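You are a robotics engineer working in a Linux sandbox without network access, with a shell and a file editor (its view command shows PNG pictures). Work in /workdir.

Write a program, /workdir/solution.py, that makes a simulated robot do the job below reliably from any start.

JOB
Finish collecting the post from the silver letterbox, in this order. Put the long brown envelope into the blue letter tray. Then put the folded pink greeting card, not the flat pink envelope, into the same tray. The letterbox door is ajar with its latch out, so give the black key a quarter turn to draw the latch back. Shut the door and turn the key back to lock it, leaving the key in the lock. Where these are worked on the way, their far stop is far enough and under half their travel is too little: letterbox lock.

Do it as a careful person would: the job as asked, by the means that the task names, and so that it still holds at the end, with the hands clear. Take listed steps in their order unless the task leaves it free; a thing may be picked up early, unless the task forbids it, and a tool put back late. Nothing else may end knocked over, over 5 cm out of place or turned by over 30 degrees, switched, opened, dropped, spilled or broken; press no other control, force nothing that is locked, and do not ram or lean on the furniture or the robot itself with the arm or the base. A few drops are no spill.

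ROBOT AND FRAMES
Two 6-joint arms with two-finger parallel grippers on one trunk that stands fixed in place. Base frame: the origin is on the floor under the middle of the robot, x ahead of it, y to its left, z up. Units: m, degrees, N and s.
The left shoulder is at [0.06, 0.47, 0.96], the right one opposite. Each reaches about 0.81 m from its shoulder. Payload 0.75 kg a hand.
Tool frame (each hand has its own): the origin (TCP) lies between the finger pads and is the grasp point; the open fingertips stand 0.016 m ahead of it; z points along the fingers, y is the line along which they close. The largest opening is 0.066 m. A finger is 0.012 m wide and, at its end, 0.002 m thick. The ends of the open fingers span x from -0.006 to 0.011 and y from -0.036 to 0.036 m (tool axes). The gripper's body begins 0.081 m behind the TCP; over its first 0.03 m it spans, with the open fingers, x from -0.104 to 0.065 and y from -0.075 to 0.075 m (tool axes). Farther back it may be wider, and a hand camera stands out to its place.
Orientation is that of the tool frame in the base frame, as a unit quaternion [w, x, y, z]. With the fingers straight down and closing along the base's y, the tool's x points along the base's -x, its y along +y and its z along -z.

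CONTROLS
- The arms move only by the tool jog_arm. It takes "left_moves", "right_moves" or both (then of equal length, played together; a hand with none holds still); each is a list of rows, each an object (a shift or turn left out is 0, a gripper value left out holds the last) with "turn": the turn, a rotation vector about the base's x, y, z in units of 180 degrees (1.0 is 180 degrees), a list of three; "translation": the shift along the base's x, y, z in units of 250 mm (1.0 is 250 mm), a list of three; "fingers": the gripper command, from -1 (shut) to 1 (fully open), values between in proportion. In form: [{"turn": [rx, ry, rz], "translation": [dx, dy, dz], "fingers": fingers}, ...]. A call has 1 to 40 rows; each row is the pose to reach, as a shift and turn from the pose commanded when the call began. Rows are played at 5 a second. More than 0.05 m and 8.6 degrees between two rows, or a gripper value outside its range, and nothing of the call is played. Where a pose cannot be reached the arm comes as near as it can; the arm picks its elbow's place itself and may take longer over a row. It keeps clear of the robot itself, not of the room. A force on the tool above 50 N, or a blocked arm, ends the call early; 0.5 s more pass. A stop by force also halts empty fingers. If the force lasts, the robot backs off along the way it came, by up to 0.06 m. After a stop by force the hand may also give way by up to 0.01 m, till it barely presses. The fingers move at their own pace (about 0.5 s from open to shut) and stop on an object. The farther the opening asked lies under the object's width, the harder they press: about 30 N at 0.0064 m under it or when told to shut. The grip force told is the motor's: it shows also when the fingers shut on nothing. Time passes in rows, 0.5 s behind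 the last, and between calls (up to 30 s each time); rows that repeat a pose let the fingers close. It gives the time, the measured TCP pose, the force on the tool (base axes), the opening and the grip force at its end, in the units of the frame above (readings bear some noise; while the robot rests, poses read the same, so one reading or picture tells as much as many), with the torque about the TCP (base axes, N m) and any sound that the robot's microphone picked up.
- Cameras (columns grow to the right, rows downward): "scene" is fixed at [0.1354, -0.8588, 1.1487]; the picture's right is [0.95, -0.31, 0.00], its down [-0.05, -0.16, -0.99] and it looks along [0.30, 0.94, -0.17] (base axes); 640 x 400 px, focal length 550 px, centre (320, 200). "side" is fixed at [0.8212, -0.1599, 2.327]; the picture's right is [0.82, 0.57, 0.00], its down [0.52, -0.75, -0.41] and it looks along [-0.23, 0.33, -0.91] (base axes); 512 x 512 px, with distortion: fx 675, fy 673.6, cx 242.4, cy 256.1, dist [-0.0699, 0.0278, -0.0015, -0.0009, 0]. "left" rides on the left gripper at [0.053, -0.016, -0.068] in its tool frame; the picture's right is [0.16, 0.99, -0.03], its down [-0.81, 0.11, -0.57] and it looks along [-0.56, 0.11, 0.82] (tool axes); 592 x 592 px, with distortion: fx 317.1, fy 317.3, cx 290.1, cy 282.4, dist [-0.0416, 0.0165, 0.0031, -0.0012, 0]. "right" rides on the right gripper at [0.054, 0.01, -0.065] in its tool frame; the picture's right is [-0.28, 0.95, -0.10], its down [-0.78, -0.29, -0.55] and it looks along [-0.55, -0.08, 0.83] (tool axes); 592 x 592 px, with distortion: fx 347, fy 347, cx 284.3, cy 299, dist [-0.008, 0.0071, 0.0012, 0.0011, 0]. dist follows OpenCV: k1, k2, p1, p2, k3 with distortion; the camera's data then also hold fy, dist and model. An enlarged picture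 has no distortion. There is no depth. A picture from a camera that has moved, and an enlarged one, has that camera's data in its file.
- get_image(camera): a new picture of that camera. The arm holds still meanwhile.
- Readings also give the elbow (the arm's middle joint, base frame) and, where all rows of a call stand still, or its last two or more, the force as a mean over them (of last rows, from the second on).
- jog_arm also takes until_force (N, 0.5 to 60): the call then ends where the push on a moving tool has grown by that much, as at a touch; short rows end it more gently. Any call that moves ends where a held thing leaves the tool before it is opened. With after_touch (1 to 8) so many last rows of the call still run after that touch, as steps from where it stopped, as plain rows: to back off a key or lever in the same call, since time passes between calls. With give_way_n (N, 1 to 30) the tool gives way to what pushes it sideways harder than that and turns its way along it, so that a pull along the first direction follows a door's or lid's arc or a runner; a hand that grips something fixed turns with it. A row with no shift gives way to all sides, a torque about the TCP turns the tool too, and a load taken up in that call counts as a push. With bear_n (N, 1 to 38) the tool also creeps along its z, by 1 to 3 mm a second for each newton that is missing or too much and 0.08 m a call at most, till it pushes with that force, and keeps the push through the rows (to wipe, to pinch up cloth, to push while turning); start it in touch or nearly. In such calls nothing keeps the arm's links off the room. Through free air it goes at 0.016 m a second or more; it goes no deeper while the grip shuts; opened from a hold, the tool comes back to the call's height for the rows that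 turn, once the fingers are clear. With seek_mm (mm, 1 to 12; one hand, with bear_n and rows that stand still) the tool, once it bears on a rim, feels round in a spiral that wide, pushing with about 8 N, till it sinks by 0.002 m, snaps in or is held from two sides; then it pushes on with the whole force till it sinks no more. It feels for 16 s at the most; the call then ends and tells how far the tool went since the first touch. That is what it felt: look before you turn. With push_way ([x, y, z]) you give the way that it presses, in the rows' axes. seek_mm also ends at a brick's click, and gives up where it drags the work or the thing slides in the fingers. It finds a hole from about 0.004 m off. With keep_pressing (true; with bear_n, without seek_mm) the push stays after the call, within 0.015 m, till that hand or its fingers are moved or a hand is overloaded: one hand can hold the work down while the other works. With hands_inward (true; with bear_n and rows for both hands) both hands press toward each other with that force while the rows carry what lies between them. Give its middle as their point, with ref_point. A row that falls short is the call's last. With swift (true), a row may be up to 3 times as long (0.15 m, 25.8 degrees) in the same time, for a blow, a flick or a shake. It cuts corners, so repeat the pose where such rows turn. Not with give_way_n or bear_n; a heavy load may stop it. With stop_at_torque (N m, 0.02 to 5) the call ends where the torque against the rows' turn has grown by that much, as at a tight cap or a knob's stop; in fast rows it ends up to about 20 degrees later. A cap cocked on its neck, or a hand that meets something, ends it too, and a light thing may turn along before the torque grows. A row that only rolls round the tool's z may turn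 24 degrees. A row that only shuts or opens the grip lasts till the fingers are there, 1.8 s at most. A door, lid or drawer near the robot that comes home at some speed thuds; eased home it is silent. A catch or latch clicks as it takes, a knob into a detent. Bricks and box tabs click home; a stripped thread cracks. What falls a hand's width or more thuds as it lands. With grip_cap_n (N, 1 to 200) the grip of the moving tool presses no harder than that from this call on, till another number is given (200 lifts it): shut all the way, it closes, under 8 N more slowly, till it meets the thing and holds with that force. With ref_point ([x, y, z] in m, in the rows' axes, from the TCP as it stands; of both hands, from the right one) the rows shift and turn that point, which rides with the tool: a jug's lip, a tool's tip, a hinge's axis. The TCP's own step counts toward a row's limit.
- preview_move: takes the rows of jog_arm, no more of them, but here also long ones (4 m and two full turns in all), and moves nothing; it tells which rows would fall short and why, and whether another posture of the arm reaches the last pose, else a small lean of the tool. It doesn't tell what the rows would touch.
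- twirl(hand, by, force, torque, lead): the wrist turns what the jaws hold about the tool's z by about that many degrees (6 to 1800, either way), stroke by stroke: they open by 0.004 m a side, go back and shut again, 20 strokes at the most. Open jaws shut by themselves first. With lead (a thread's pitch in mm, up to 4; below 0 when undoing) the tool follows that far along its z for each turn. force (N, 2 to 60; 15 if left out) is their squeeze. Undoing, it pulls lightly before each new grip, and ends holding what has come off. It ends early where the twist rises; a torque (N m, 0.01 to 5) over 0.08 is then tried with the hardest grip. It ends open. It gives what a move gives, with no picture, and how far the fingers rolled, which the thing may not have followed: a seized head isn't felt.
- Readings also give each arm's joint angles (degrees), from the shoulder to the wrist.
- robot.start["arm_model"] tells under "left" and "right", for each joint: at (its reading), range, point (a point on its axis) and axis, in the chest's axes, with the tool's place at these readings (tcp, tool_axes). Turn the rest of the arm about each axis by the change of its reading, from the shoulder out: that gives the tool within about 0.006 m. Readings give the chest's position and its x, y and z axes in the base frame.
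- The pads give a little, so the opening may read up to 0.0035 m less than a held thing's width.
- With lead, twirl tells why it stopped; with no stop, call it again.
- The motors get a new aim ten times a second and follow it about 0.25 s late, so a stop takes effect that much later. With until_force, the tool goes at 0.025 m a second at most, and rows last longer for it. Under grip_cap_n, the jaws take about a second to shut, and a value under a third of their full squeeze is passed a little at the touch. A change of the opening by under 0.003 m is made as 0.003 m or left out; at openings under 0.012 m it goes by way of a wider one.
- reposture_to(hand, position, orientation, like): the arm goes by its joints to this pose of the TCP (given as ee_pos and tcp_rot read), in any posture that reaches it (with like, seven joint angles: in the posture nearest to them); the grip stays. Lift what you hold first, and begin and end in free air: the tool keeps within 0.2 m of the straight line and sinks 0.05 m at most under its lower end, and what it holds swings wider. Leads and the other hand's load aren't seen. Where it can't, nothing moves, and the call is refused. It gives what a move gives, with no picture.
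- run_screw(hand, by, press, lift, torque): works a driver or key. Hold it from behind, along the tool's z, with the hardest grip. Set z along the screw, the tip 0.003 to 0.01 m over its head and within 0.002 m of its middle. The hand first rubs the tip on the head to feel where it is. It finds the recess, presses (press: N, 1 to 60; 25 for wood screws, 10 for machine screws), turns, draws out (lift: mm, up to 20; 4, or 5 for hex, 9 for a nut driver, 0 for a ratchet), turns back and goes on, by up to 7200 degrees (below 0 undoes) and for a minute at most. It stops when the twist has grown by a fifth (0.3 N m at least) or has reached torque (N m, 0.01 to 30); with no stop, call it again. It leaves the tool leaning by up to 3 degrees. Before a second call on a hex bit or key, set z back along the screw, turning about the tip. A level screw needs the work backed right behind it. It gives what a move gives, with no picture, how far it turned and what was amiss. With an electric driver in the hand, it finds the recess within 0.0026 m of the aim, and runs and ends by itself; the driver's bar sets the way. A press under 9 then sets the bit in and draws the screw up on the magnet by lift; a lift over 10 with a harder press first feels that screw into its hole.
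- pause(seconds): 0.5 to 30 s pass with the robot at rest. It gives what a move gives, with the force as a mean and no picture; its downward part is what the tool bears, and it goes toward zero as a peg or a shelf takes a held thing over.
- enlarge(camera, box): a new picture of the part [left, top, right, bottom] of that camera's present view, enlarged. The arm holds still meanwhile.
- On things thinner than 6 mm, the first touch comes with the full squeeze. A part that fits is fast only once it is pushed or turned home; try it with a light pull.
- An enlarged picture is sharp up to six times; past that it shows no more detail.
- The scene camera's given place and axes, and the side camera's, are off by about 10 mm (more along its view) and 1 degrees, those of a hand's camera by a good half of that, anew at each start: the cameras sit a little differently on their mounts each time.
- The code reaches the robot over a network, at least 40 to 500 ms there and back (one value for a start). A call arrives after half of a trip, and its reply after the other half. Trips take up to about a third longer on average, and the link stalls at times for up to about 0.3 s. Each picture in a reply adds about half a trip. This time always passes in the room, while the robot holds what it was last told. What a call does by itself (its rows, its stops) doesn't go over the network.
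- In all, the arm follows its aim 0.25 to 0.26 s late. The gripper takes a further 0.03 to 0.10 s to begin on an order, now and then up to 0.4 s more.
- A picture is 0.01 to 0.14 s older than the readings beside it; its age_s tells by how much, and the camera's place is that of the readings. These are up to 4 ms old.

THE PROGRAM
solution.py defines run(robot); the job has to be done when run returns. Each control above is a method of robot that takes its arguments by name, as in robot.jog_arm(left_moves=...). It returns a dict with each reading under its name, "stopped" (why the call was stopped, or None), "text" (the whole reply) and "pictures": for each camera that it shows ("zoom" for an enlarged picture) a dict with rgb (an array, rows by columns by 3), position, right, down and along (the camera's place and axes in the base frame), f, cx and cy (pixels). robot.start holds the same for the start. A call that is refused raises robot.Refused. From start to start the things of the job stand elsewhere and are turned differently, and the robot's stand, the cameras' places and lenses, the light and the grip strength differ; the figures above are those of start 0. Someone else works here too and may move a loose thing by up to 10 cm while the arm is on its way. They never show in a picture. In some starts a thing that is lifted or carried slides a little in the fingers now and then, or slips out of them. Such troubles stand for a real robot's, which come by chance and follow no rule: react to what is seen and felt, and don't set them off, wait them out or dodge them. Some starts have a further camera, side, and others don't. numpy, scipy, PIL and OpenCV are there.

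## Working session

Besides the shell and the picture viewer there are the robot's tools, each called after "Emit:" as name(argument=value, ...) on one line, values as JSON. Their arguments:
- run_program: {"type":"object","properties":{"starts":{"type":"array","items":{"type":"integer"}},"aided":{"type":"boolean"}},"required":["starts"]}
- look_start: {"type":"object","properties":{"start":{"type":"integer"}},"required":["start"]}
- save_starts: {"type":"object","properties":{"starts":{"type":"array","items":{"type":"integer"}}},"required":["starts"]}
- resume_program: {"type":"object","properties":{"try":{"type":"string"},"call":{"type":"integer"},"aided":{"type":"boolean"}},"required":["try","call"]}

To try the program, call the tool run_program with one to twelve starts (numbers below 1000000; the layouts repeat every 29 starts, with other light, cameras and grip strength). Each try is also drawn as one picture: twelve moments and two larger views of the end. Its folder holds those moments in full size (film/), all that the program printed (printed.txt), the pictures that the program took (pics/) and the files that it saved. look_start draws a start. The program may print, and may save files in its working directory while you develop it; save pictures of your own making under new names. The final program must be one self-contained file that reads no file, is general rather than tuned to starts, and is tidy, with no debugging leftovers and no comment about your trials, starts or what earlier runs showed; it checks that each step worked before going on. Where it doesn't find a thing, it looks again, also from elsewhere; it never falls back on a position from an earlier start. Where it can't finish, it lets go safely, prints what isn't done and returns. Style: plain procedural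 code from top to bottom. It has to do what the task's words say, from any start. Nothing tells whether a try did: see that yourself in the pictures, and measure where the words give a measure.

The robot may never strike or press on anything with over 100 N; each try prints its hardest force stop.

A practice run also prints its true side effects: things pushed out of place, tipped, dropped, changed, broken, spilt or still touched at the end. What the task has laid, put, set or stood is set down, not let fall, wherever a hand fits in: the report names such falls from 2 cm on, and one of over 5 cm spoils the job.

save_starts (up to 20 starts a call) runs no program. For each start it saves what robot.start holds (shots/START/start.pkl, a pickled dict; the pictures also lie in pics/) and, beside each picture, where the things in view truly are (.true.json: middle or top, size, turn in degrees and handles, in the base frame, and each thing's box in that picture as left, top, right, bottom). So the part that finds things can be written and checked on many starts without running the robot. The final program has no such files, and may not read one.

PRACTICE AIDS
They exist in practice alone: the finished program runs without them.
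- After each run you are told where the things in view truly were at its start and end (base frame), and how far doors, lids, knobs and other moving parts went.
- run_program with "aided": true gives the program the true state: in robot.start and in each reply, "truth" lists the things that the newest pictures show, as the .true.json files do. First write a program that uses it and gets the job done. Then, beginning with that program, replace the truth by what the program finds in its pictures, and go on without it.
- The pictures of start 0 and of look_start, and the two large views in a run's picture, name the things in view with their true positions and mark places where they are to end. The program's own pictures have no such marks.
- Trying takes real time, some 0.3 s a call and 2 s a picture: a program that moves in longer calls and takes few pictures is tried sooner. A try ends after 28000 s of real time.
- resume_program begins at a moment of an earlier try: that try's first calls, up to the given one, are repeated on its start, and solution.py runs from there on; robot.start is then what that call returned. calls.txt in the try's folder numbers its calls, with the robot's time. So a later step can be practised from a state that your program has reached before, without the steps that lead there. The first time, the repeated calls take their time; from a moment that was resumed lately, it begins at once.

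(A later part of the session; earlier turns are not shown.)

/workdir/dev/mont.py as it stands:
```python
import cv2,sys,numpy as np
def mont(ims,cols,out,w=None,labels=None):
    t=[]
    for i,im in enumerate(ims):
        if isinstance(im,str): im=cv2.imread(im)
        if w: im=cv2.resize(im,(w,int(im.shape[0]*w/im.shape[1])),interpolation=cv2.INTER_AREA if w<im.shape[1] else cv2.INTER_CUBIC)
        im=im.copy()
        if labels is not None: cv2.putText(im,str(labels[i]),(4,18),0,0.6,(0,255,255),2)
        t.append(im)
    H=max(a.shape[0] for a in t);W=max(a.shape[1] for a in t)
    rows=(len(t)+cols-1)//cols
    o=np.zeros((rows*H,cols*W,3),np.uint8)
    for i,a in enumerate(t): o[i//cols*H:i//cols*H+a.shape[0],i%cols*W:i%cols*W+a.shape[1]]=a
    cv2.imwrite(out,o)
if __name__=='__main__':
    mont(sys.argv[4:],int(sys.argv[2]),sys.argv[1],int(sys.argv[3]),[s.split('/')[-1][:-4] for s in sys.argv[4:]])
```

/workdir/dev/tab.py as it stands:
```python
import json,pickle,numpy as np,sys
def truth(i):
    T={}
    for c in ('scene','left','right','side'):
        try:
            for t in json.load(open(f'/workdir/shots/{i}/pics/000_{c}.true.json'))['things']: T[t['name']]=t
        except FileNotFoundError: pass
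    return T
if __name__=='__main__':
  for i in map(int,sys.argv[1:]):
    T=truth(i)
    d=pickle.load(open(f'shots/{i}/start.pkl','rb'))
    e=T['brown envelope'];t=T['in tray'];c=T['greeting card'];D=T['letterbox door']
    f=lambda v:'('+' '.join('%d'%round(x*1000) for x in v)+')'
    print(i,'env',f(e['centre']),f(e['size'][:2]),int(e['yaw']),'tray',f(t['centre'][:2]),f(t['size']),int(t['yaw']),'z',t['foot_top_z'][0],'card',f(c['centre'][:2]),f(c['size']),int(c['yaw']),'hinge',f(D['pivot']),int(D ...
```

View /workdir/tmp/a.png

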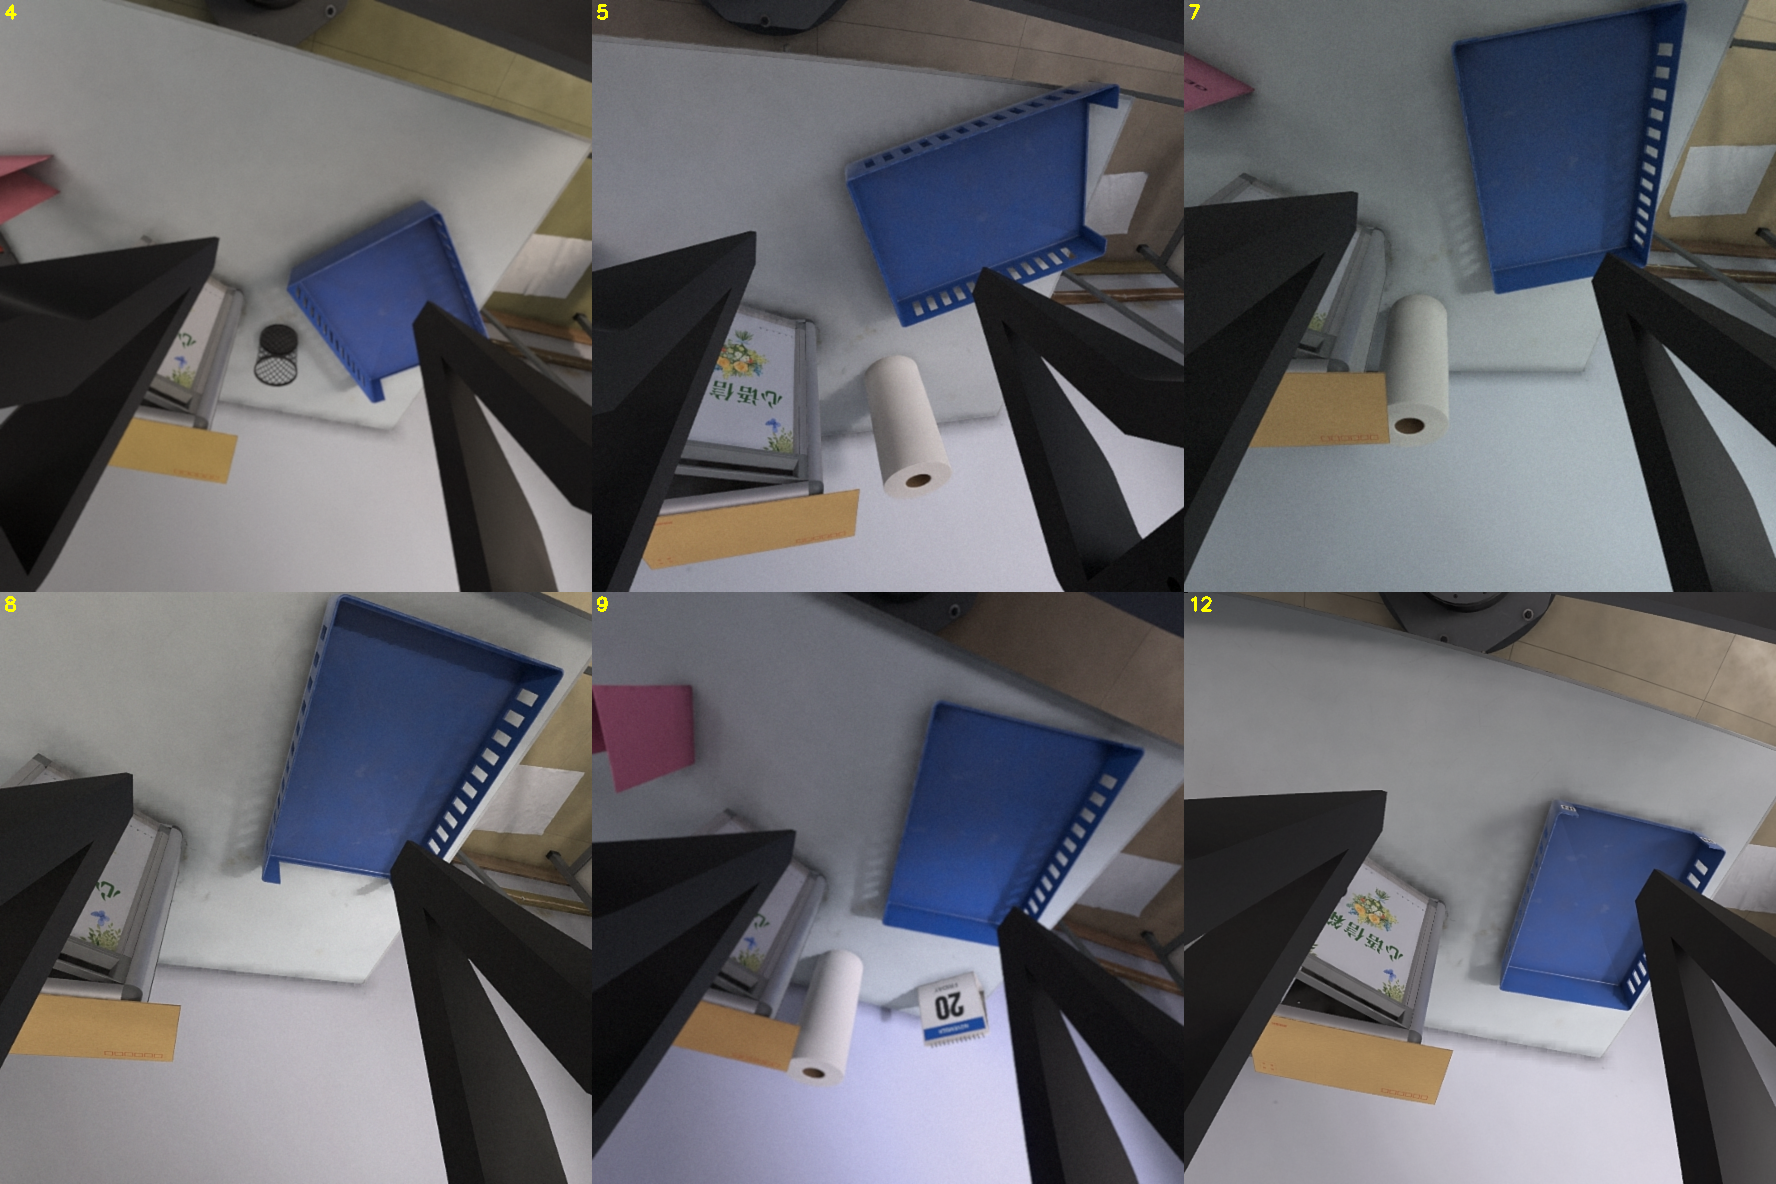

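```bash
cd /workdir && cat > dev/geo.py <<'E'
import sys; sys.path.insert(0,'dev')
from tab import truth
import numpy as np
np.set_printoptions(precision=1,suppress=True,linewidth=200)
for i in range(29):
    T=truth(i)
    e=T['brown envelope'];D=T['letterbox door'];t=T['in tray'];c=T['greeting card']
    z0=t['foot_top_z'][0]
    H=e['foot_top_z'][0]-z0; s=H/0.28
    a=np.radians(e['yaw']+90)
    R=np.array([[np.cos(a),np.sin(a),0],[-np.sin(a),np.cos(a),0],[0,0,1]])
    o=np.array(e['centre']);o[2]=z0
    f=lambda p:R@(np.array(p)-o)/s*1000
    L=T.get('letterbox lock')
    print(i,'s%.3f'%s,'env',np.array(e['size'][:2])/s*1000,'hinge',f(D['pivot']),'key',f(D['handles'][0]),'lock',f(L['pivot']) if L else '', 'box',f(T['letterbox']['centre']) if 'letterbox' in T else '','tray',f(t['centre'])[:2],'card',f(c['centre'])[:2],c['tilt'],T.get('black key',{}).get('tilt'))
E
python3 dev/geo.py
```

```text
0 s1.000 env [221. 115.] hinge [-52.1  54.   17. ] key [-127.   -64.3  137. ] lock [-117.2  -68.7  137. ] box  tray [ 80.8 293.5] card [-294.5 -178.7] 1 2
1 s1.079 env [220.7 115. ] hinge [-53.1  53.1  16.7] key [-126.4  -65.5  136.3] lock [-116.5  -71.   136.3] box [-10. -29. 140.] tray [-212.2  324.5] card [-240.6 -176.3] 1 2
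2 s1.007 env [219.4 114.2] hinge [-52.1  54.9  17.9] key [-127.5  -62.9  137. ] lock [-117.4  -68.   137. ] box [-10.5 -28.  140. ] tray [-95.5 319.8] card [-380.7 -235.8] 1 2
3 s1.082 env [219.9 114.6] hinge [-52.   52.8  17.6] key [-125.8  -66.5  136.8] lock [-115.7  -71.2  136.8] box [ -9.2 -28.8 139.5] tray [-18.3 328.1] card [-260. -346.] 1 2
4 s1.011 env [220.6 114.8] hinge [-52.6  54.3  16.8] key [-128.   -63.8  136.5] lock [-117.2  -68.2  136.5] box  tray [-83.1 341.5] card [-188.8 -276.5] 1 2
5 s1.004 env [220.2 114.6] hinge [-52.   54.6  16.9] key [-126.   -63.2  136.5] lock [-116.3  -67.7  136.5] box  tray [-249.3  308.4] card [-184.5 -245.8] 1 2
6 s1.021 env [219.3 114.5] hinge [-52.3  53.7  17.6] key [-126.1  -65.5  137.1] lock [-115.9  -70.   137.1] box [ -9.5 -28.8 140. ] tray [-196.9  343.4] card [-348.3  -24.1] 1 2
7 s0.961 env [220.7 114.5] hinge [-52.7  54.8  16.7] key [-125.8  -64.2  137.4] lock [-115.7  -68.2  137.4] box [ -8.6 -26.4 140.5] tray [-173.9  317.2] card [-238.  -117.1] 1 2
8 s0.979 env [219.7 114.5] hinge [-52.2  55.1  17.4] key [-126.8  -63.2  136.9] lock [-115.7  -68.5  136.9] box [ -9.7 -27.4 140. ] tray [-193.9  309. ] card [-255.  -377.8] 0 2
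9 s0.968 env [221.1 115.7] hinge [-52.7  55.8  16.5] key [-127.1  -64.1  137.4] lock [-116.8  -68.2  137.4] box [ -9.3 -26.9 139.5] tray [-213.9  284.1] card [-221.1 -181.8] 1 2
10 s0.961 env [220.7 115.5] hinge [-52.9  55.2  16.7] key [-125.9  -64.2  137.4] lock [-115.9  -68.5  137.4] box [ -9.4 -27.4 140.5] tray [-124.9  372.5] card [-340.2  -55.6] 1 2
11 s1.000 env [220. 115.] hinge [-52.6  55.   17. ] key [-126.9  -63.7  137. ] lock [-116.2  -68.5  137. ] box [ -9.4 -27.  140. ] tray [-117.8  345.9] card [-301.7  -97.9] 1 2
12 s0.964 env [219.9 115.1] hinge [-51.7  55.   17.6] key [-125.8  -63.3  136.9] lock [-116.   -67.5  136.9] box  tray [-105.6  310.1] card [ -97.2 -276.1] 1 2
13 s1.018 env [220.1 114.9] hinge [-52.1  54.   17.7] key [-126.9  -64.6  137.5] lock [-117.1  -68.7  137.5] box  tray [-173.7  351.9] card [-383.2 -281.2] 1 2
14 s1.007 env [220.4 115.2] hinge [-52.1  54.4  17.9] key [-126.2  -63.7  137. ] lock [-115.6  -68.6  137. ] box [ -9.4 -28.1 140. ] tray [-142.6  283.6] card [-320.1 -127.5] 1 2
15 s0.971 env [220.3 115.3] hinge [-52.4  55.2  16.5] key [-126.6  -63.5  136.9] lock [-117.   -68.   136.9] box [ -9.4 -27.5 140. ] tray [-35.6 317.4] card [-210.8 -350.1] 1 2
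16 s1.000 env [220. 115.] hinge [-52.2  55.5  17. ] key [-127.3  -63.2  137. ] lock [-116.5  -67.7  137. ] box [ -9.6 -27.9 140. ] tray [-69.8 338.6] card [-241.6 -232.7] 0 2
17 s1.096 env [219.8 114.9] hinge [-52.1  53.1  17.3] key [-125.7  -65.9  136.8] lock [-116.   -70.4  136.8] box  tray [ -4.7 249.4] card [-294.5 -216.8] 1 2
18 s1.086 env [220.1 115.1] hinge [-51.8  52.8  16.6] key [-126.5  -65.6  136.3] lock [-116.8  -70.3  136.3] box  tray [-223.5  282.8] card [-265.3 -201.7] 1 2
19 s1.000 env [221. 115.] hinge [-53.3  54.9  17. ] key [-126.8  -64.3  137. ] lock [-117.1  -69.   137. ] box  tray [-87.5 311.9] card [-235.8 -190. ] 1 2
20 s1.014 env [220.8 115.4] hinge [-51.8  54.1  16.8] key [-127.8  -63.9  137. ] lock [-117.5  -69.1  137. ] box [-10.1 -28.2 140. ] tray [-75.4 299.1] card [-224.3 -171.4] 1 2
21 s0.961 env [220.7 114.5] hinge [-51.8  54.8  16.7] key [-127.1  -63.1  136.4] lock [-116.2  -68.6  136.4] box  tray [-138.3  351.4] card [-246.7 -157.1] 1 2
22 s1.100 env [220.  115.5] hinge [-53.1  52.9  17.3] key [-127.5  -65.5  137.3] lock [-116.9  -70.8  137.3] box  tray [-144.3  312.1] card [-198.  -377.3] 1 2
23 s1.121 env [220.3 115. ] hinge [-52.6  52.6  16.9] key [-126.   -66.5  136.4] lock [-116.3  -71.1  136.4] box  tray [-216.   196.4] card [-330.8 -303.7] 1 2
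24 s0.982 env [219.9 115.1] hinge [-52.9  55.2  17.3] key [-126.2  -63.5  136.4] lock [-115.8  -68.2  136.4] box  tray [-154.3  363.4] card [-358.9 -224.4] 1 2
25 s0.975 env [219.5 114.9] hinge [-52.8  55.1  17.4] key [-126.1  -64.1  137.4] lock [-116.1  -68.1  137.4] box  tray [-63.4 311.3] card [-246.8 -185.3] 1 2
26 s0.986 env [220.1 114.6] hinge [-52.7  55.1  17.2] key [-127.7  -63.6  137. ] lock [-117.3  -68.1  137. ] box [ -9.7 -27.9 140. ] tray [-137.7  300.6] card [-266.6  -88.1] 1 2
27 s0.993 env [219.6 114.8] hinge [-51.5  55.4  17.1] key [-126.4  -62.8  137. ] lock  box [ -9.5 -27.2 140. ] tray [-116.5  307.1] card [-153.5 -224.2] 1 2
28 s1.089 env [220.3 114.8] hinge [-52.6  52.6  16.5] key [-127.2  -66.2  136.8] lock [-116.2  -70.8  136.8] box [ -9.7 -30.5 140.5] tray [-274.6  321.3] card [-261.  -109.1] 1 2
```

```bash
cd /workdir
cat > dev/kin.py <<'E'
import numpy as np
from scipy.spatial.transform import Rotation as Rot
SH={'left':np.array([0.06,0.47,0.96]),'right':np.array([0.06,-0.47,0.96])}
L1,L2,L3,OFF=0.3059,0.3,0.1997,np.radians(11.23)
LO=np.radians([-175,-104,2,-175,-105,-175]);HI=np.radians([175,70,178,175,126,175])
def rz(a): c,s=np.cos(a),np.sin(a); return np.array([[c,-s,0],[s,c,0],[0,0,1.]])
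def ry(a): c,s=np.cos(a),np.sin(a); return np.array([[c,0,s],[0,1.,0],[-s,0,c]])
def rx(a): c,s=np.cos(a),np.sin(a); return np.array([[1.,0,0],[0,c,-s],[0,s,c]])
def joints(r,h):
    q=np.radians(np.delete(r[h+'_joint angles'],2))
    return q*([-1,1,1,-1,1,-1] if h=='left' else 1)
def fk(h,q):
    B=rz(q[0]); e=SH[h]+B@ry(q[1]+OFF)[:,2]*L1
    F=B@ry(q[1]+q[2]); w=e+F[:,2]*L2
    R=F@rz(q[3])@ry(q[4])@rz(q[5])
    return w+R[:,2]*L3,R
def ik(h,p,R):
    w=p-R[:,2]*L3-SH[h]; r=np.hypot(w[0],w[1]); d=np.linalg.norm(w)
    c=(d*d-L1*L1-L2*L2)/(2*L1*L2)
    if abs(c)>1: return []
    b=np.arccos(c); a=np.arctan2(r,w[2])-np.arctan2(L2*np.sin(b),L1+L2*np.cos(b))
    q0=np.arctan2(w[1],w[0]); q1=a-OFF; q2=b+OFF
    M=(rz(q0)@ry(q1+q2)).T@R
    out=[]
    for s in (1,-1):
        q=np.array([q0,q1,q2,np.arctan2(s*M[1,2],s*M[0,2]),s*np.arccos(np.clip(M[2,2],-1,1)),np.arctan2(s*M[2,1],-s*M[2,0])])
        if np.all(q>LO) and np.all(q<HI): out.append(q)
    return out
def pose(r,h):
    w,x,y,z=r[h+'_tcp_rot']
    return np.array(r[h+'_ee_pos']),Rot.from_quat([x,y,z,w]).as_matrix()
def quat(R):
    x,y,z,w=Rot.from_matrix(R).as_quat(); return [float(w),float(x),float(y),float(z)]
def ori(yaw,pitch,roll):
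    "fingers heading yaw, pitched down by pitch; roll 0: hand camera below/behind"
    return rz(np.radians(yaw))@ry(np.radians(90+pitch))@rz(np.radians(roll))
E
cat > dev/exp.py <<'E'
import pickle,time
CMD={}
LOG=[]
def show(r,h,tag=''):
    p,R=pose(r,h)
    print(tag,'t',r['t'],'err mm',np.round((p-CMD[h][0])*1000,1),'deg',np.round(np.degrees(Rot.from_matrix(R@CMD[h][1].T).as_rotvec()),1),'F',r[h+'_contact_force'],'T',r[h+'_wrist_torque'],'w',r[h+'_grip_width'],r[h+'_grip_force'],'q',np.round(np.degrees(joints(r,h))),r['stopped'],[l for l in r['text'].split('\n') if 'ound' in l])
def repost(robot,h,p,R,k=0):
    p=np.array(p,float)
    s=ik(h,p,R); q=np.degrees(s[min(k,len(s)-1)])*([-1,1,1,-1,1,-1] if h=='left' else 1)
    r=robot.reposture_to(hand=h,position=p.tolist(),orientation=quat(R),like=np.insert(q,2,0).tolist())
    CMD[h]=(p,R); show(r,h,'repost'); LOG.append(r); return r
def line(robot,h,p,R=None,fingers=None,step=0.03,ang=6,**kw):
    p0,R0=CMD[h]; p=np.array(p,float); R=R0 if R is None else R
    rv=Rot.from_matrix(R@R0.T).as_rotvec()
    n=int(max(1,np.ceil(np.linalg.norm(p-p0)/step),np.ceil(np.degrees(np.linalg.norm(rv))/ang)))
    rows=[{'turn':(rv*(i/n)/np.pi).tolist(),'translation':((p-p0)*(i/n)/0.25).tolist()} for i in range(1,n+1)]
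    if fingers is not None:
        for w in rows: w['fingers']=fingers
    r=robot.jog_arm(**{h+'_moves':rows},**kw)
    CMD[h]=(p,R); show(r,h,'line'); LOG.append(r); return r
def pic(robot,c):
    r=robot.get_image(camera=c); LOG.append(r); return r
def zoom(robot,c,box):
    r=robot.enlarge(camera=c,box=[int(b) for b in box]); LOG.append(r); return r
def zoom_at(robot,c,P,size):
    k=robot.start['pictures'][c]; d=np.array(P)-k['position']; z=d@k['along']
    u=k['cx']+k['f']*(d@k['right'])/z; v=k['cy']+k['f']*(d@k['down'])/z; a=k['f']*size/z/2
    H,W=k['rgb'].shape[:2]
    u=np.clip(u,a,W-a);v=np.clip(v,a,H-a)
    return zoom(robot,c,[u-a,v-a,u+a,v+a])
def things(r):
    return {t['name']:t for t in (r['truth']['things'] if isinstance(r['truth'],dict) else r['truth'])}
def init(robot):
    for h in SH: CMD[h]=pose(robot.start,h)
    LOG.append(robot.start)
def save():
    pickle.dump(LOG,open('log.pkl','wb'))
E
cat > dev/e1.py <<'E'
def run(robot):
    import os
    print(os.getcwd(),os.listdir('.'))
    init(robot)
    T=things(robot.start)
    e=T['brown envelope']; c=np.array(e['centre']); a=e['yaw']+90
    B=rz(np.radians(a))
    g=c+B@[-0.035,e['size'][0]/2-0.012,0]
    h='left'
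    R=ori(a-55,15,90)
    print([np.degrees(q).round() for q in ik(h,g,R)])
    r=repost(robot,h,g-R[:,2]*0.08+[0,0,0.03],R)
    print(r['text'],r.keys())
    r=line(robot,h,g-R[:,2]*0.06)
    print(r['text'],r.keys(),r['pictures'].keys())
    r=pic(robot,h); print(r['text'],r.keys())
    r=robot.preview_move(left_moves=[{'translation':[0,0,0]},{'translation':[2,0,0]}]); print(r)
    r=line(robot,h,g+[0,0,0.005],step=0.015)
    pic(robot,h); r=zoom_at(robot,'scene',g,0.4); print(r['text'],{k:(v.shape if k=='rgb' else v) for k,v in r['pictures']['zoom'].items()}); zoom_at(robot,'side',g,0.5)
    line(robot,h,CMD[h][0],fingers=-1)
    pic(robot,h);zoom_at(robot,'scene',g,0.4)
    line(robot,h,CMD[h][0]+[0,0,0.05],step=0.015)
    r=pic(robot,h);zoom_at(robot,'scene',g,0.4)
    print(r['truth'])
    save()
E
cat dev/kin.py dev/exp.py dev/e1.py > solution.py; python3 -c "
import sys; sys.path.insert(0,'dev')
from kin import *
import pickle
for i in (0,4,9):
  d=pickle.load(open(f'shots/{i}/start.pkl','rb'))
  for h in SH:
    p,R=fk(h,joints(d,h)); p2,R2=pose(d,h); print((p-p2).round(4),np.abs(R-R2).max().round(4),np.degrees(ik(h,p2,R2)[0]-joints(d,h)).round(2))
"
```

```text
[-0.      0.0003  0.0001] 0.002 [-0.1  -0.03  0.05  0.08 -0.11  0.01]
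[ 0.     -0.0005  0.0003] 0.0005 [ 0.07 -0.01  0.08  0.02 -0.09  0.07]
[-0.0006  0.0002 -0.    ] 0.0013 [ 0.07  0.07 -0.1  -0.05 -0.03  0.07]
[-0.      0.0002 -0.0001] 0.0012 [-0.04 -0.01 -0.01  0.06  0.05 -0.04]
[-0.0002 -0.0001  0.0002] 0.0018 [ 0.02 -0.03  0.08  0.04 -0.1  -0.08]
[-0.0002  0.0001 -0.0002] 0.0033 [ 0.04 -0.11  0.12 -0.14 -0.15  0.13]
```

Emit:
run_program(starts=[4], aided=true)

```text
start 4: the program ran to its end; ended at 12 s after 14 calls; force stops 0; side effects: letter is still touched; picture: runs/003_start4/film.png
truly, at the start (base frame, m): brown envelope middle [0.651, 0.073, 0.984], turned -88.0 degrees; in tray middle [0.555, 0.415, 0.731], turned 137.0 degrees; greeting card middle [0.47, -0.213, 0.772], turned 74.0 degrees; letterbox lock middle [0.544, -0.013, 0.838], turned to 0.0 degrees (shut 0.0, open 90.0); letterbox door middle [0.563, 0.05, 0.833], turned to 25.0 degrees (shut 0.0, open 112.0); black key middle [0.533, 0.001, 0.838], turned -23.0 degrees
truly, at the end (base frame, m): brown envelope middle [0.654, 0.07, 0.987], turned -87.0 degrees; in tray middle [0.555, 0.415, 0.731], turned 137.0 degrees; greeting card middle [0.47, -0.213, 0.772], turned 74.0 degrees; letterbox lock middle [0.544, -0.015, 0.838], turned to 0.0 degrees (shut 0.0, open 90.0); letterbox door middle [0.564, 0.047, 0.833], turned to 25.7 degrees (shut 0.0, open 112.0); letterbox middle [0.644, 0.041, 0.842], turned -89.0 degrees; black key middle [0.533, -0.001, 0.838], turned -24.0 degrees; kitchen roll middle [0.777, 0.062, 0.804], turned 159.0 degrees; pen pot middle [0.694, 0.234, 0.745], turned -59.0 degrees
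truly, parts that move: letterbox lock turns from 0 (shut) to 90 (open) degrees: 0 at the start, 0 to 0 on the way, 0 at the end; letterbox door turns from 0 (shut) to 112 (open) degrees: 25 at the start, 25 to 25.7 on the way, 25.7 at the end
 {'name': 'pen pot', 'centre': [0.694, 0.234, 0.745], 'size': [0.077, 0.077, 0.09], 'yaw': -59.0, 'tilt': 0, 'foot_top_z': [0.7, 0.79]}, {'name': 'kitchen roll', 'centre': [0.777, 0.062, 0.804], 'size': [0.105, 0.105, 0.209], 'yaw': 159.0, 'tilt': 0, 'foot_top_z': [0.7, 0.909]}], 'pictures': {}}
line t 6.3 err mm [-3.8  4.7 -8.2] deg [0.3 0.7 0. ] F [-16.2, 7.5, 1.0] T [-0.34, -0.06, -0.34] w 0.0661 0.2 q [ -18.   30.   92. -108.   36. -148.] None []
2.30 times; it has an f, cx and cy of its own {'position': array([ 0.1981, -0.6614,  1.2993]), 'right': array([ 0.9203, -0.3913,  0.    ]), 'down': array([-0.1674, -0.3937, -0.9039]), 'along': array([ 0.3537,  0.8318, -0.4278]), 'f': 972.5, 'cx': 264.8, 'cy': 312.6, 'age_s': 0.121, 'rgb': (400, 640, 3)}
line t 8.9 err mm [-0.5  3.6  3.4] deg [-0.6 -0.2  0.4] F [-7.4, 2.5, 7.1] T [-0.26, -0.41, 0.25] w 0.0038 25.1 q [ -18.   29.   91. -109.   36. -148.] None []
line t 11.3 err mm [  0.4   0.7 -27.7] deg [ 0.7  2.1 -0.2] F [0.3, 0.0, -6.1] T [-0.4, -0.23, -0.42] w 0.0 25.1 q [ -18.   28.   88.  -97.   34. -161.] None []
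[{'name': 'brown envelope', 'centre': [0.654, 0.07, 0.987], 'size': [0.223, 0.116, 0.001], 'yaw': -88.0, 'tilt': 6, 'foot_top_z': [0.981, 0.993]}, {'name': 'in tray', 'centre': [0.555, 0.415, 0.731], 'size': [0.248, 0.335, 0.063], 'yaw': 137.0, 'tilt': 0, 'foot_top_z': [0.7, 0.763]}, {'name': 'greeting card', 'centre': [0.47, -0.213, 0.772], 'size': [0.102, 0.054, 0.144], 'yaw': 74.0, 'tilt': 1, 'foot_top_z': [0.7, 0.844], 'handles': [[0.484, -0.213, 0.835]]}, {'name': 'letterbox lock', 'centre': [0.544, -0.015, 0.838], 'moves': 'turns', 'axis': [0.91, -0.41, 0.0], 'pivot': [0.535, -0.002, 0.838], 'now': 0.0, 'shut_open': [0.0, 90.0]}, {'name': 'letterbox door', 'centre': [0.564, 0.047, 0.833], 'handles': [[0.524, 0.002, 0.838]], 'moves': 'turns', 'axis': [0.0, 0.0, -1.0], 'pivot': [0.598, 0.124, 0.717], 'now': 25.7, 'shut_open': [0.0, 112.0]}, {'name': 'letterbox', 'centre': [0.644, 0.041, 0.842], 'size': [0.209, 0.097, 0.284], 'yaw': -89.0, 'tilt': 0, 'foot_top_z': [0.7, 0.983]}, {'name': 'black key', 'centre': [0.533, -0.001, 0.838], 'size': [0.039, 0.023, 0.005], 'yaw': -24.0, 'tilt': 2, 'foot_top_z': [0.835, 0.841]}, {'name': 'kitchen roll', 'centre': [0.777, 0.062, 0.804], 'size': [0.105, 0.105, 0.209], 'yaw': 159.0, 'tilt': 0, 'foot_top_z': [0.7, 0.909]}, {'name': 'pen pot', 'centre': [0.694, 0.234, 0.745], 'size': [0.077, 0.077, 0.09], 'yaw': -59.0, 'tilt': 0, 'foot_top_z': [0.7, 0.79]}]
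```

```bash
cd /workdir && ls runs/003_start4 runs/003_start4/* && cut -c1-700 runs/003_start4/printed.txt | grep -v '^right_\|^chest' | head -70; cat runs/003_start4/calls.txt | cut -c1-200
```

```text
runs/003_start4/calls.txt
runs/003_start4/film.png
runs/003_start4/log.pkl
runs/003_start4/printed.txt
runs/003_start4/solution.py

runs/003_start4:
calls.txt
film
film.png
log.pkl
pics
printed.txt
solution.py

runs/003_start4/film:
00_0s.png
01_0s.png
02_6s.png
03_6s.png
04_6s.png
05_6s.png
06_11s.png
07_11s.png
08_11s.png
09_11s.png
10_12s.png
11_12s.png

runs/003_start4/pics:
000_left.json
000_left.png
000_right.json
000_right.png
000_scene.json
000_scene.png
000_side.json
000_side.png
003_left.json
003_left.png
007_left.json
007_left.png
008_zoom.json
008_zoom.png
009_zoom.json
009_zoom.png
011_left.json
011_left.png
012_zoom.json
012_zoom.png
015_left.json
015_left.png
016_zoom.json
016_zoom.png
/workdir/runs/003_start4 ['.link', 'solution.py', 'printed.txt', 'pics']
[array([ -18.,   30.,   91., -109.,   35., -147.]), array([-18.,  30.,  91.,  71., -35.,  33.])]
repost t 2.9 err mm [-1.3 -1.8 -1.6] deg [ 0.1 -0.2 -0.9] F [0.7, -0.1, 3.2] T [-0.25, -0.05, -0.34] w 0.0661 0.0 q [ -12.   16.  104. -102.   41. -152.] None []
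t: 2.9
left_ee_pos: [0.5647, 0.2311, 1.0331]
left_tcp_rot: [0.578, 0.754, 0.245, 0.19]
left_contact_force: [0.7, -0.1, 3.2]
left_wrist_torque: [-0.25, -0.05, -0.34]
left_grip_width: 0.0661
left_grip_force: 0.0
left_joint angles: [12.1, 15.6, 0.0, 103.9, 101.5, 40.9, 151.7]
left_elbow: [0.1951, 0.4409, 1.2329]
line t 4.0 err mm [-3.   3.5 -8. ] deg [0.5 0.8 0. ] F [-14.8, 5.7, 2.0] T [-0.12, -0.07, -0.24] w 0.0661 0.0 q [ -13.   21.  104. -108.   40. -144.] None []
t: 4.0
left_ee_pos: [0.5747, 0.221, 0.9915]
left_tcp_rot: [0.572, 0.756, 0.255, 0.189]
left_contact_force: [-14.8, 5.7, 2.0]
left_wrist_torque: [-0.12, -0.07, -0.24]
left_grip_width: 0.0661
left_grip_force: 0.0
left_joint angles: [13.4, 21.3, 0.0, 103.6, 108.0, 40.2, 144.5]
left_elbow: [0.2201, 0.432, 1.218]
left joints allow a turn about the tool's z of: [320.0, -30.0]
taken dict_keys(['stopped', 'text', 'taken', 'truth', 'pictures'])
{'stopped': None, 'text': 'left hand would fall short: row 2 (row 2: joint 6 at its end (1 is at the shoulder); short by 0.359 m and 0.0 degrees; no clear posture reaches the last pose from here)', 'left hand would fall short': 'row 2 (row 2: joint 6 at its end (1 is at the shoulder); short by 0.359 m and 0.0 degrees; no clear posture reaches the last pose from here)', 'truth': [{'name': 'brown envelope', 'centre': [0.651, 0.073, 0.984], 'size': [0.223, 0.116, 0.001], 'yaw': -88.0, 'tilt': 0, 'foot_top_z': [0.983, 0.984]}, {'name': 'in tray', 'centre': [0.555, 0.415, 0.731], 'size': [0.248, 0.335, 0.063], 'yaw': 137.0, 'tilt': 0, 'foot_top_z': [0.7, 0.763]}, {'name': 'greeting card', 'centre
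line t 6.3 err mm [-3.8  4.7 -8.2] deg [0.3 0.7 0. ] F [-16.2, 7.5, 1.0] T [-0.34, -0.06, -0.34] w 0.0661 0.2 q [ -18.   30.   92. -108.   36. -148.] None []
2.30 times; it has an f, cx and cy of its own {'position': array([ 0.1981, -0.6614,  1.2993]), 'right': array([ 0.9203, -0.3913,  0.    ]), 'down': array([-0.1674, -0.3937, -0.9039]), 'along': array([ 0.3537,  0.8318, -0.4278]), 'f': 972.5, 'cx': 264.8, 'cy': 312.6, 'age_s': 0.121, 'rgb': (400, 640, 3)}
line t 8.9 err mm [-0.5  3.6  3.4] deg [-0.6 -0.2  0.4] F [-7.4, 2.5, 7.1] T [-0.26, -0.41, 0.25] w 0.0038 25.1 q [ -18.   29.   91. -109.   36. -148.] None []
line t 11.3 err mm [  0.4   0.7 -27.7] deg [ 0.7  2.1 -0.2] F [0.3, 0.0, -6.1] T [-0.4, -0.23, -0.42] w 0.0 25.1 q [ -18.   28.   88.  -97.   34. -161.] None []
[{'name': 'brown envelope', 'centre': [0.654, 0.07, 0.987], 'size': [0.223, 0.116, 0.001], 'yaw': -88.0, 'tilt': 6, 'foot_top_z': [0.981, 0.993]}, {'name': 'in tray', 'centre': [0.555, 0.415, 0.731], 'size': [0.248, 0.335, 0.063], 'yaw': 137.0, 'tilt': 0, 'foot_top_z': [0.7, 0.763]}, {'name': 'greeting card', 'centre': [0.47, -0.213, 0.772], 'size': [0.102, 0.054, 0.144], 'yaw': 74.0, 'tilt': 1, 'foot_top_z': [0.7, 0.844], 'handles': [[0.484, -0.213, 0.835]]}, {'name': 'letterbox lock', 'centre': [0.544, -0.015, 0.838], 'moves': 'turns', 'axis': [0.91, -0.41, 0.0], 'pivot': [0.535, -0.002, 0.838], 'now': 0.0, 'shut_open': [0.0, 90.0]}, {'name': 'letterbox door', 'centre': [0.564, 0.047, 0.83
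1 2.9 s reposture_to
2 4.0 s jog_arm
3 4.3 s get_image
4 4.7 s preview_move
5 6.3 s jog_arm
6 6.5 s get_image
7 6.9 s enlarge
8 7.4 s enlarge
9 8.9 s jog_arm
10 9.2 s get_image
11 9.6 s enlarge
12 11.3 s jog_arm
13 11.6 s get_image
14 12.0 s enlarge
```

View /workdir/runs/003_start4/film.png

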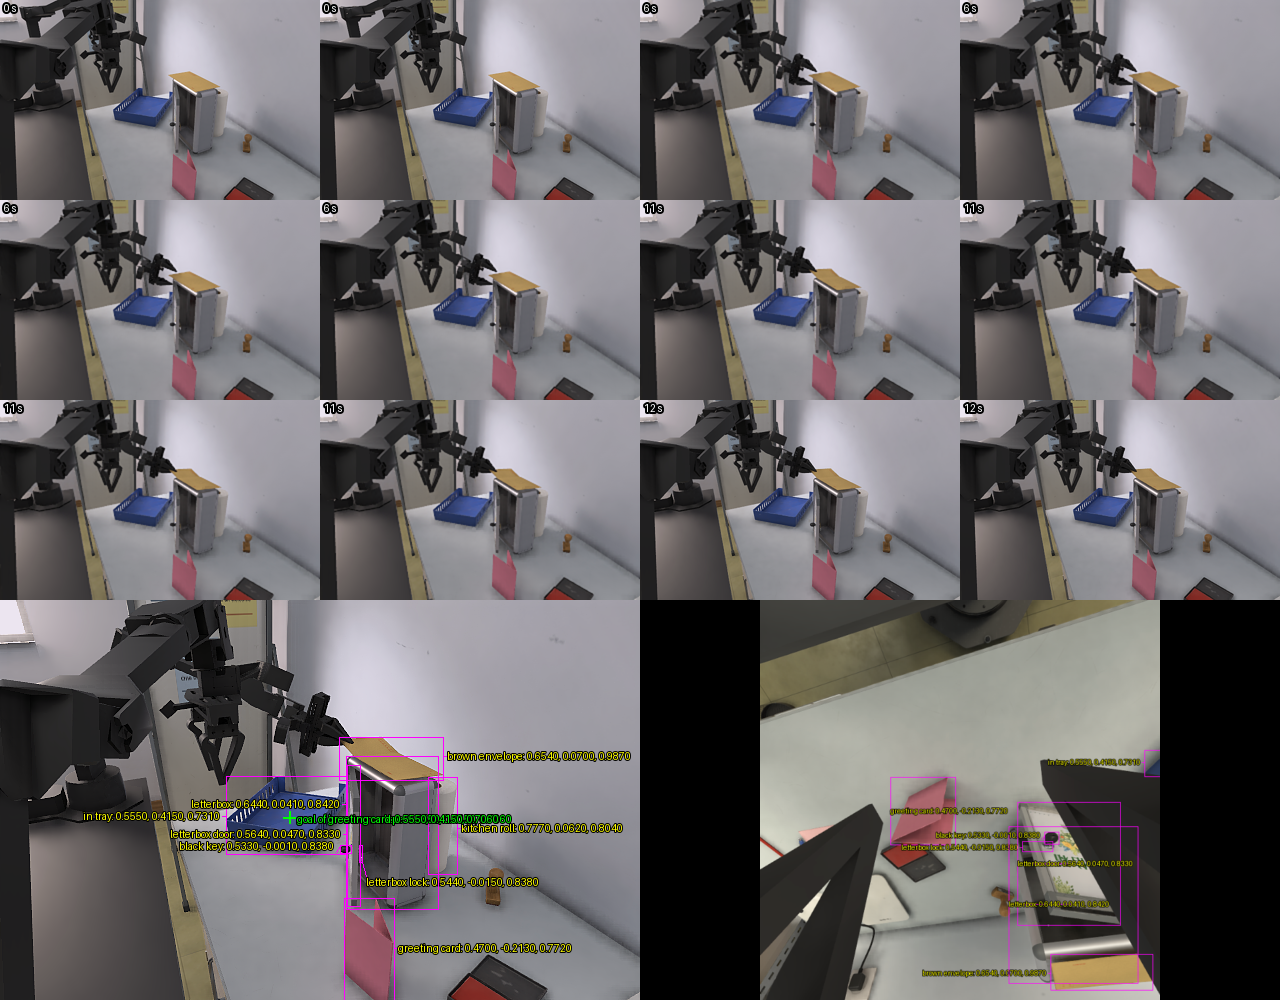

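```bash
cd /workdir && P=runs/003_start4/pics; python3 dev/mont.py tmp/a.png 3 520 $P/003_left.png $P/007_left.png $P/011_left.png $P/008_zoom.png $P/009_zoom.png $P/016_zoom.png
```

```text
(no output)
```

View /workdir/tmp/a.png

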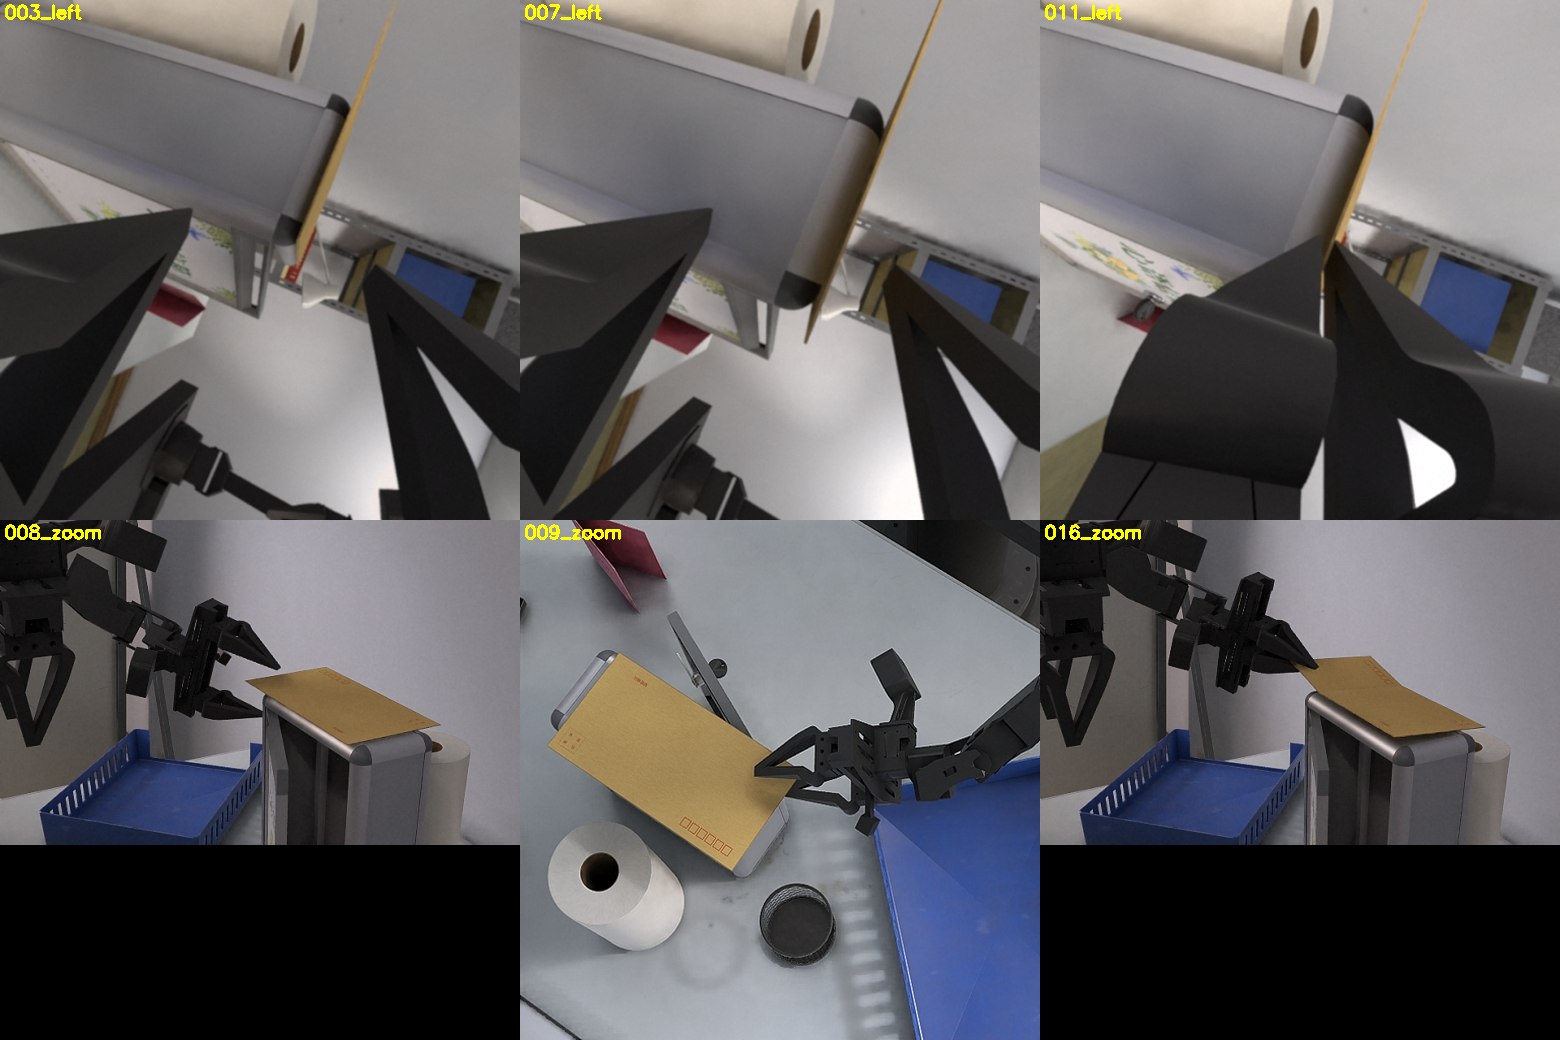

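```bash
cd /workdir
cat > dev/e2.py <<'E'
def qerr(r,h):
    q=joints(r,h); s=min(ik(h,*CMD[h]),key=lambda a:np.abs(a-q).sum())
    q2=min(ik(h,*pose(r,h)),key=lambda a:np.abs(a-q).sum())
    print('      qerr',np.degrees(q2-s).round(2))
def run(robot):
    init(robot)
    h='left'
    R=ori(-20,0,90); p=np.array([0.68,0.42,0.95])
    qerr(repost(robot,h,p,R),h)
    r=robot.pause(seconds=2); show(r,h,'pause')
    qerr(line(robot,h,p),h)
    r=robot.pause(seconds=2); show(r,h,'pause')
    for i in range(5):
        qerr(line(robot,h,p+[0,0,0.01*(i+1)]),h)
    r=robot.jog_arm(left_moves=[{}]*10); show(r,h,'hold')
    r=robot.pause(seconds=2); show(r,h,'pause')
    for i in range(5):
        qerr(line(robot,h,p+[0,0,0.04-0.01*i]),h)
    for i in range(4):
        qerr(line(robot,h,p+[0,0.003*(i+1),0]),h)
    qerr(line(robot,h,p+[0,0,0.08],step=0.01),h)
    qerr(line(robot,h,p+[0,0,0.0],step=0.01),h)
    qerr(line(robot,h,p+[0,0,0.08],step=0.04),h)
    qerr(line(robot,h,p+[0,0,0.0],step=0.04),h)
    for d in ([0,0,0.003],[0,0,0.02],[0,0.004,0.02],[0.005,0,0.0],[0.0,0,0.0]):
        qerr(repost(robot,h,p+d,R),h)
    qerr(line(robot,h,p,fingers=-0.5),h)
    qerr(line(robot,h,p,fingers=1),h)
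    save()
    print('.'*2500)
E
cat dev/kin.py dev/exp.py dev/e2.py > solution.py; sed -i "s/    print('.'\*2500)//" solution.py
```

```text
(no output)
```

Emit:
run_program(starts=[4], aided=true)

```text
start 4: the program ran to its end; ended at 45 s after 31 calls; force stops 0; side effects: none; picture: runs/004_start4/film.png
truly, at the start (base frame, m): brown envelope middle [0.651, 0.073, 0.984], turned -88.0 degrees; in tray middle [0.555, 0.415, 0.731], turned 137.0 degrees; greeting card middle [0.47, -0.213, 0.772], turned 74.0 degrees; letterbox lock middle [0.544, -0.013, 0.838], turned to 0.0 degrees (shut 0.0, open 90.0); letterbox door middle [0.563, 0.05, 0.833], turned to 25.0 degrees (shut 0.0, open 112.0); black key middle [0.533, 0.001, 0.838], turned -23.0 degrees
truly, at the end (base frame, m): brown envelope middle [0.651, 0.073, 0.984], turned -88.0 degrees; in tray middle [0.555, 0.415, 0.731], turned 137.0 degrees; greeting card middle [0.47, -0.213, 0.772], turned 74.0 degrees; letterbox lock middle [0.544, -0.013, 0.838], turned to 0.0 degrees (shut 0.0, open 90.0); letterbox door middle [0.563, 0.05, 0.833], turned to 25.0 degrees (shut 0.0, open 112.0); pen pot middle [0.694, 0.234, 0.745], turned -59.0 degrees; black key middle [0.533, 0.001, 0.838], turned -23.0 degrees; letterbox middle [0.642, 0.044, 0.842], turned -88.0 degrees; kitchen roll middle [0.777, 0.062, 0.804], turned 159.0 degrees
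truly, parts that move: letterbox lock turns from 0 (shut) to 90 (open) degrees: 0 at the start, 0 to 0 on the way, 0 at the end; letterbox door turns from 0 (shut) to 112 (open) degrees: 25 at the start, 25 to 25 on the way, 25 at the end
6 err mm [-1.5 -1.3 -5.7] deg [ 0.2  0.9 -0.1] F [-4.7, -1.6, 5.8] T [0.13, 0.42, 0.25] w 0.0661 0.0 q [   4.   36.  100. -148.   50. -111.] None []
      qerr [-0.12  0.13  0.37  0.22 -0.48 -0.05]
line t 32.1 err mm [ -0.6   2.1 -34.8] deg [-0.1  3.3  0.1] F [-2.0, 1.1, -10.5] T [-0.2, -0.38, -0.17] w 0.0661 0.1 q [   3.   29.  100. -144.   41. -118.] None []
      qerr [ 0.23  2.64  0.97 -0.02  0.24  0.21]
line t 34.7 err mm [-0.3  1.7 -4.7] deg [0.2 0.6 0. ] F [2.3, 0.7, 5.4] T [0.21, 0.44, 0.1] w 0.0661 0.1 q [   3.   36.  100. -150.   50. -110.] None []
      qerr [ 0.22  0.31  0.04  0.39 -0.21 -0.17]
line t 36.1 err mm [  1.1   1.6 -36.4] deg [-0.1  3.1 -0.1] F [-2.5, 0.8, -10.3] T [-0.15, -0.37, -0.15] w 0.0661 0.0 q [   3.   30.   99. -144.   41. -118.] None []
      qerr [0.25 3.2  0.51 0.07 0.64 0.23]
line t 37.5 err mm [ 1.5  0.5 -2.5] deg [ 0.2  0.7 -0. ] F [1.8, 0.2, 6.1] T [0.22, 0.41, 0.09] w 0.0661 0.0 q [   2.   36.  100. -150.   50. -110.] None []
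      qerr [ 0.07  0.21 -0.43  0.54 -0.8  -0.43]
repost t 38.5 err mm [ 0.8  0.3 -7.2] deg [0.2 0.7 0. ] F [6.4, -0.6, 3.5] T [0.16, 0.46, 0.2] w 0.0661 0.1 q [   2.   36.  100. -150.   50. -110.] None []
      qerr [ 0.02  0.72 -0.24  0.12 -0.28  0.03]
repost t 39.5 err mm [  0.4  -0.1 -30. ] deg [-0.1  2.5 -0.1] F [13.9, -0.3, -10.9] T [-0.18, -0.41, -0.09] w 0.0661 0.0 q [   2.   37.  100. -149.   48. -112.] None []
      qerr [ 0.03  2.99 -0.2   0.04  0.27  0.1 ]
repost t 40.5 err mm [ -0.2  -1.3 -30. ] deg [ 0.1  2.7 -0.3] F [16.1, 0.2, -9.2] T [-0.06, 0.0, 0.04] w 0.0661 0.1 q [   3.   36.  100. -148.   48. -112.] None []
      qerr [-0.05  2.85 -0.09  0.28  0.08  0.1 ]
repost t 41.5 err mm [-2.9  1.4 -9.5] deg [0.2 1.4 0. ] F [-14.4, -0.2, 6.6] T [0.2, 0.49, 0.09] w 0.0661 0.2 q [   3.   37.   99. -150.   49. -111.] None []
      qerr [ 0.19  0.26  0.73  0.45 -0.4  -0.22]
repost t 42.5 err mm [  1.1   1.4 -10. ] deg [ 0.2  1.  -0. ] F [7.8, 1.1, 2.5] T [0.22, 0.43, 0.1] w 0.0661 0.1 q [   3.   37.  100. -150.   50. -110.] None []
      qerr [ 0.19  1.04 -0.39  0.46 -0.31 -0.23]
line t 43.9 err mm [  0.    1.  -11.6] deg [0.2 1.1 0.1] F [8.6, 2.0, -0.6] T [0.1, -0.01, -0.07] w 0.0164 0.1 q [   2.   37.  100. -150.   50. -110.] None []
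      qerr [ 0.1   1.04 -0.06  0.12 -0.2   0.1 ]
line t 45.1 err mm [ -0.3   0.8 -12.1] deg [0.3 1.3 0.1] F [2.4, 1.8, -1.0] T [-0.06, -0.41, -0.21] w 0.0655 0.0 q [   2.   37.  100. -150.   50. -110.] None []
      qerr [ 0.04  0.98  0.04  0.04 -0.37  0.19]
```

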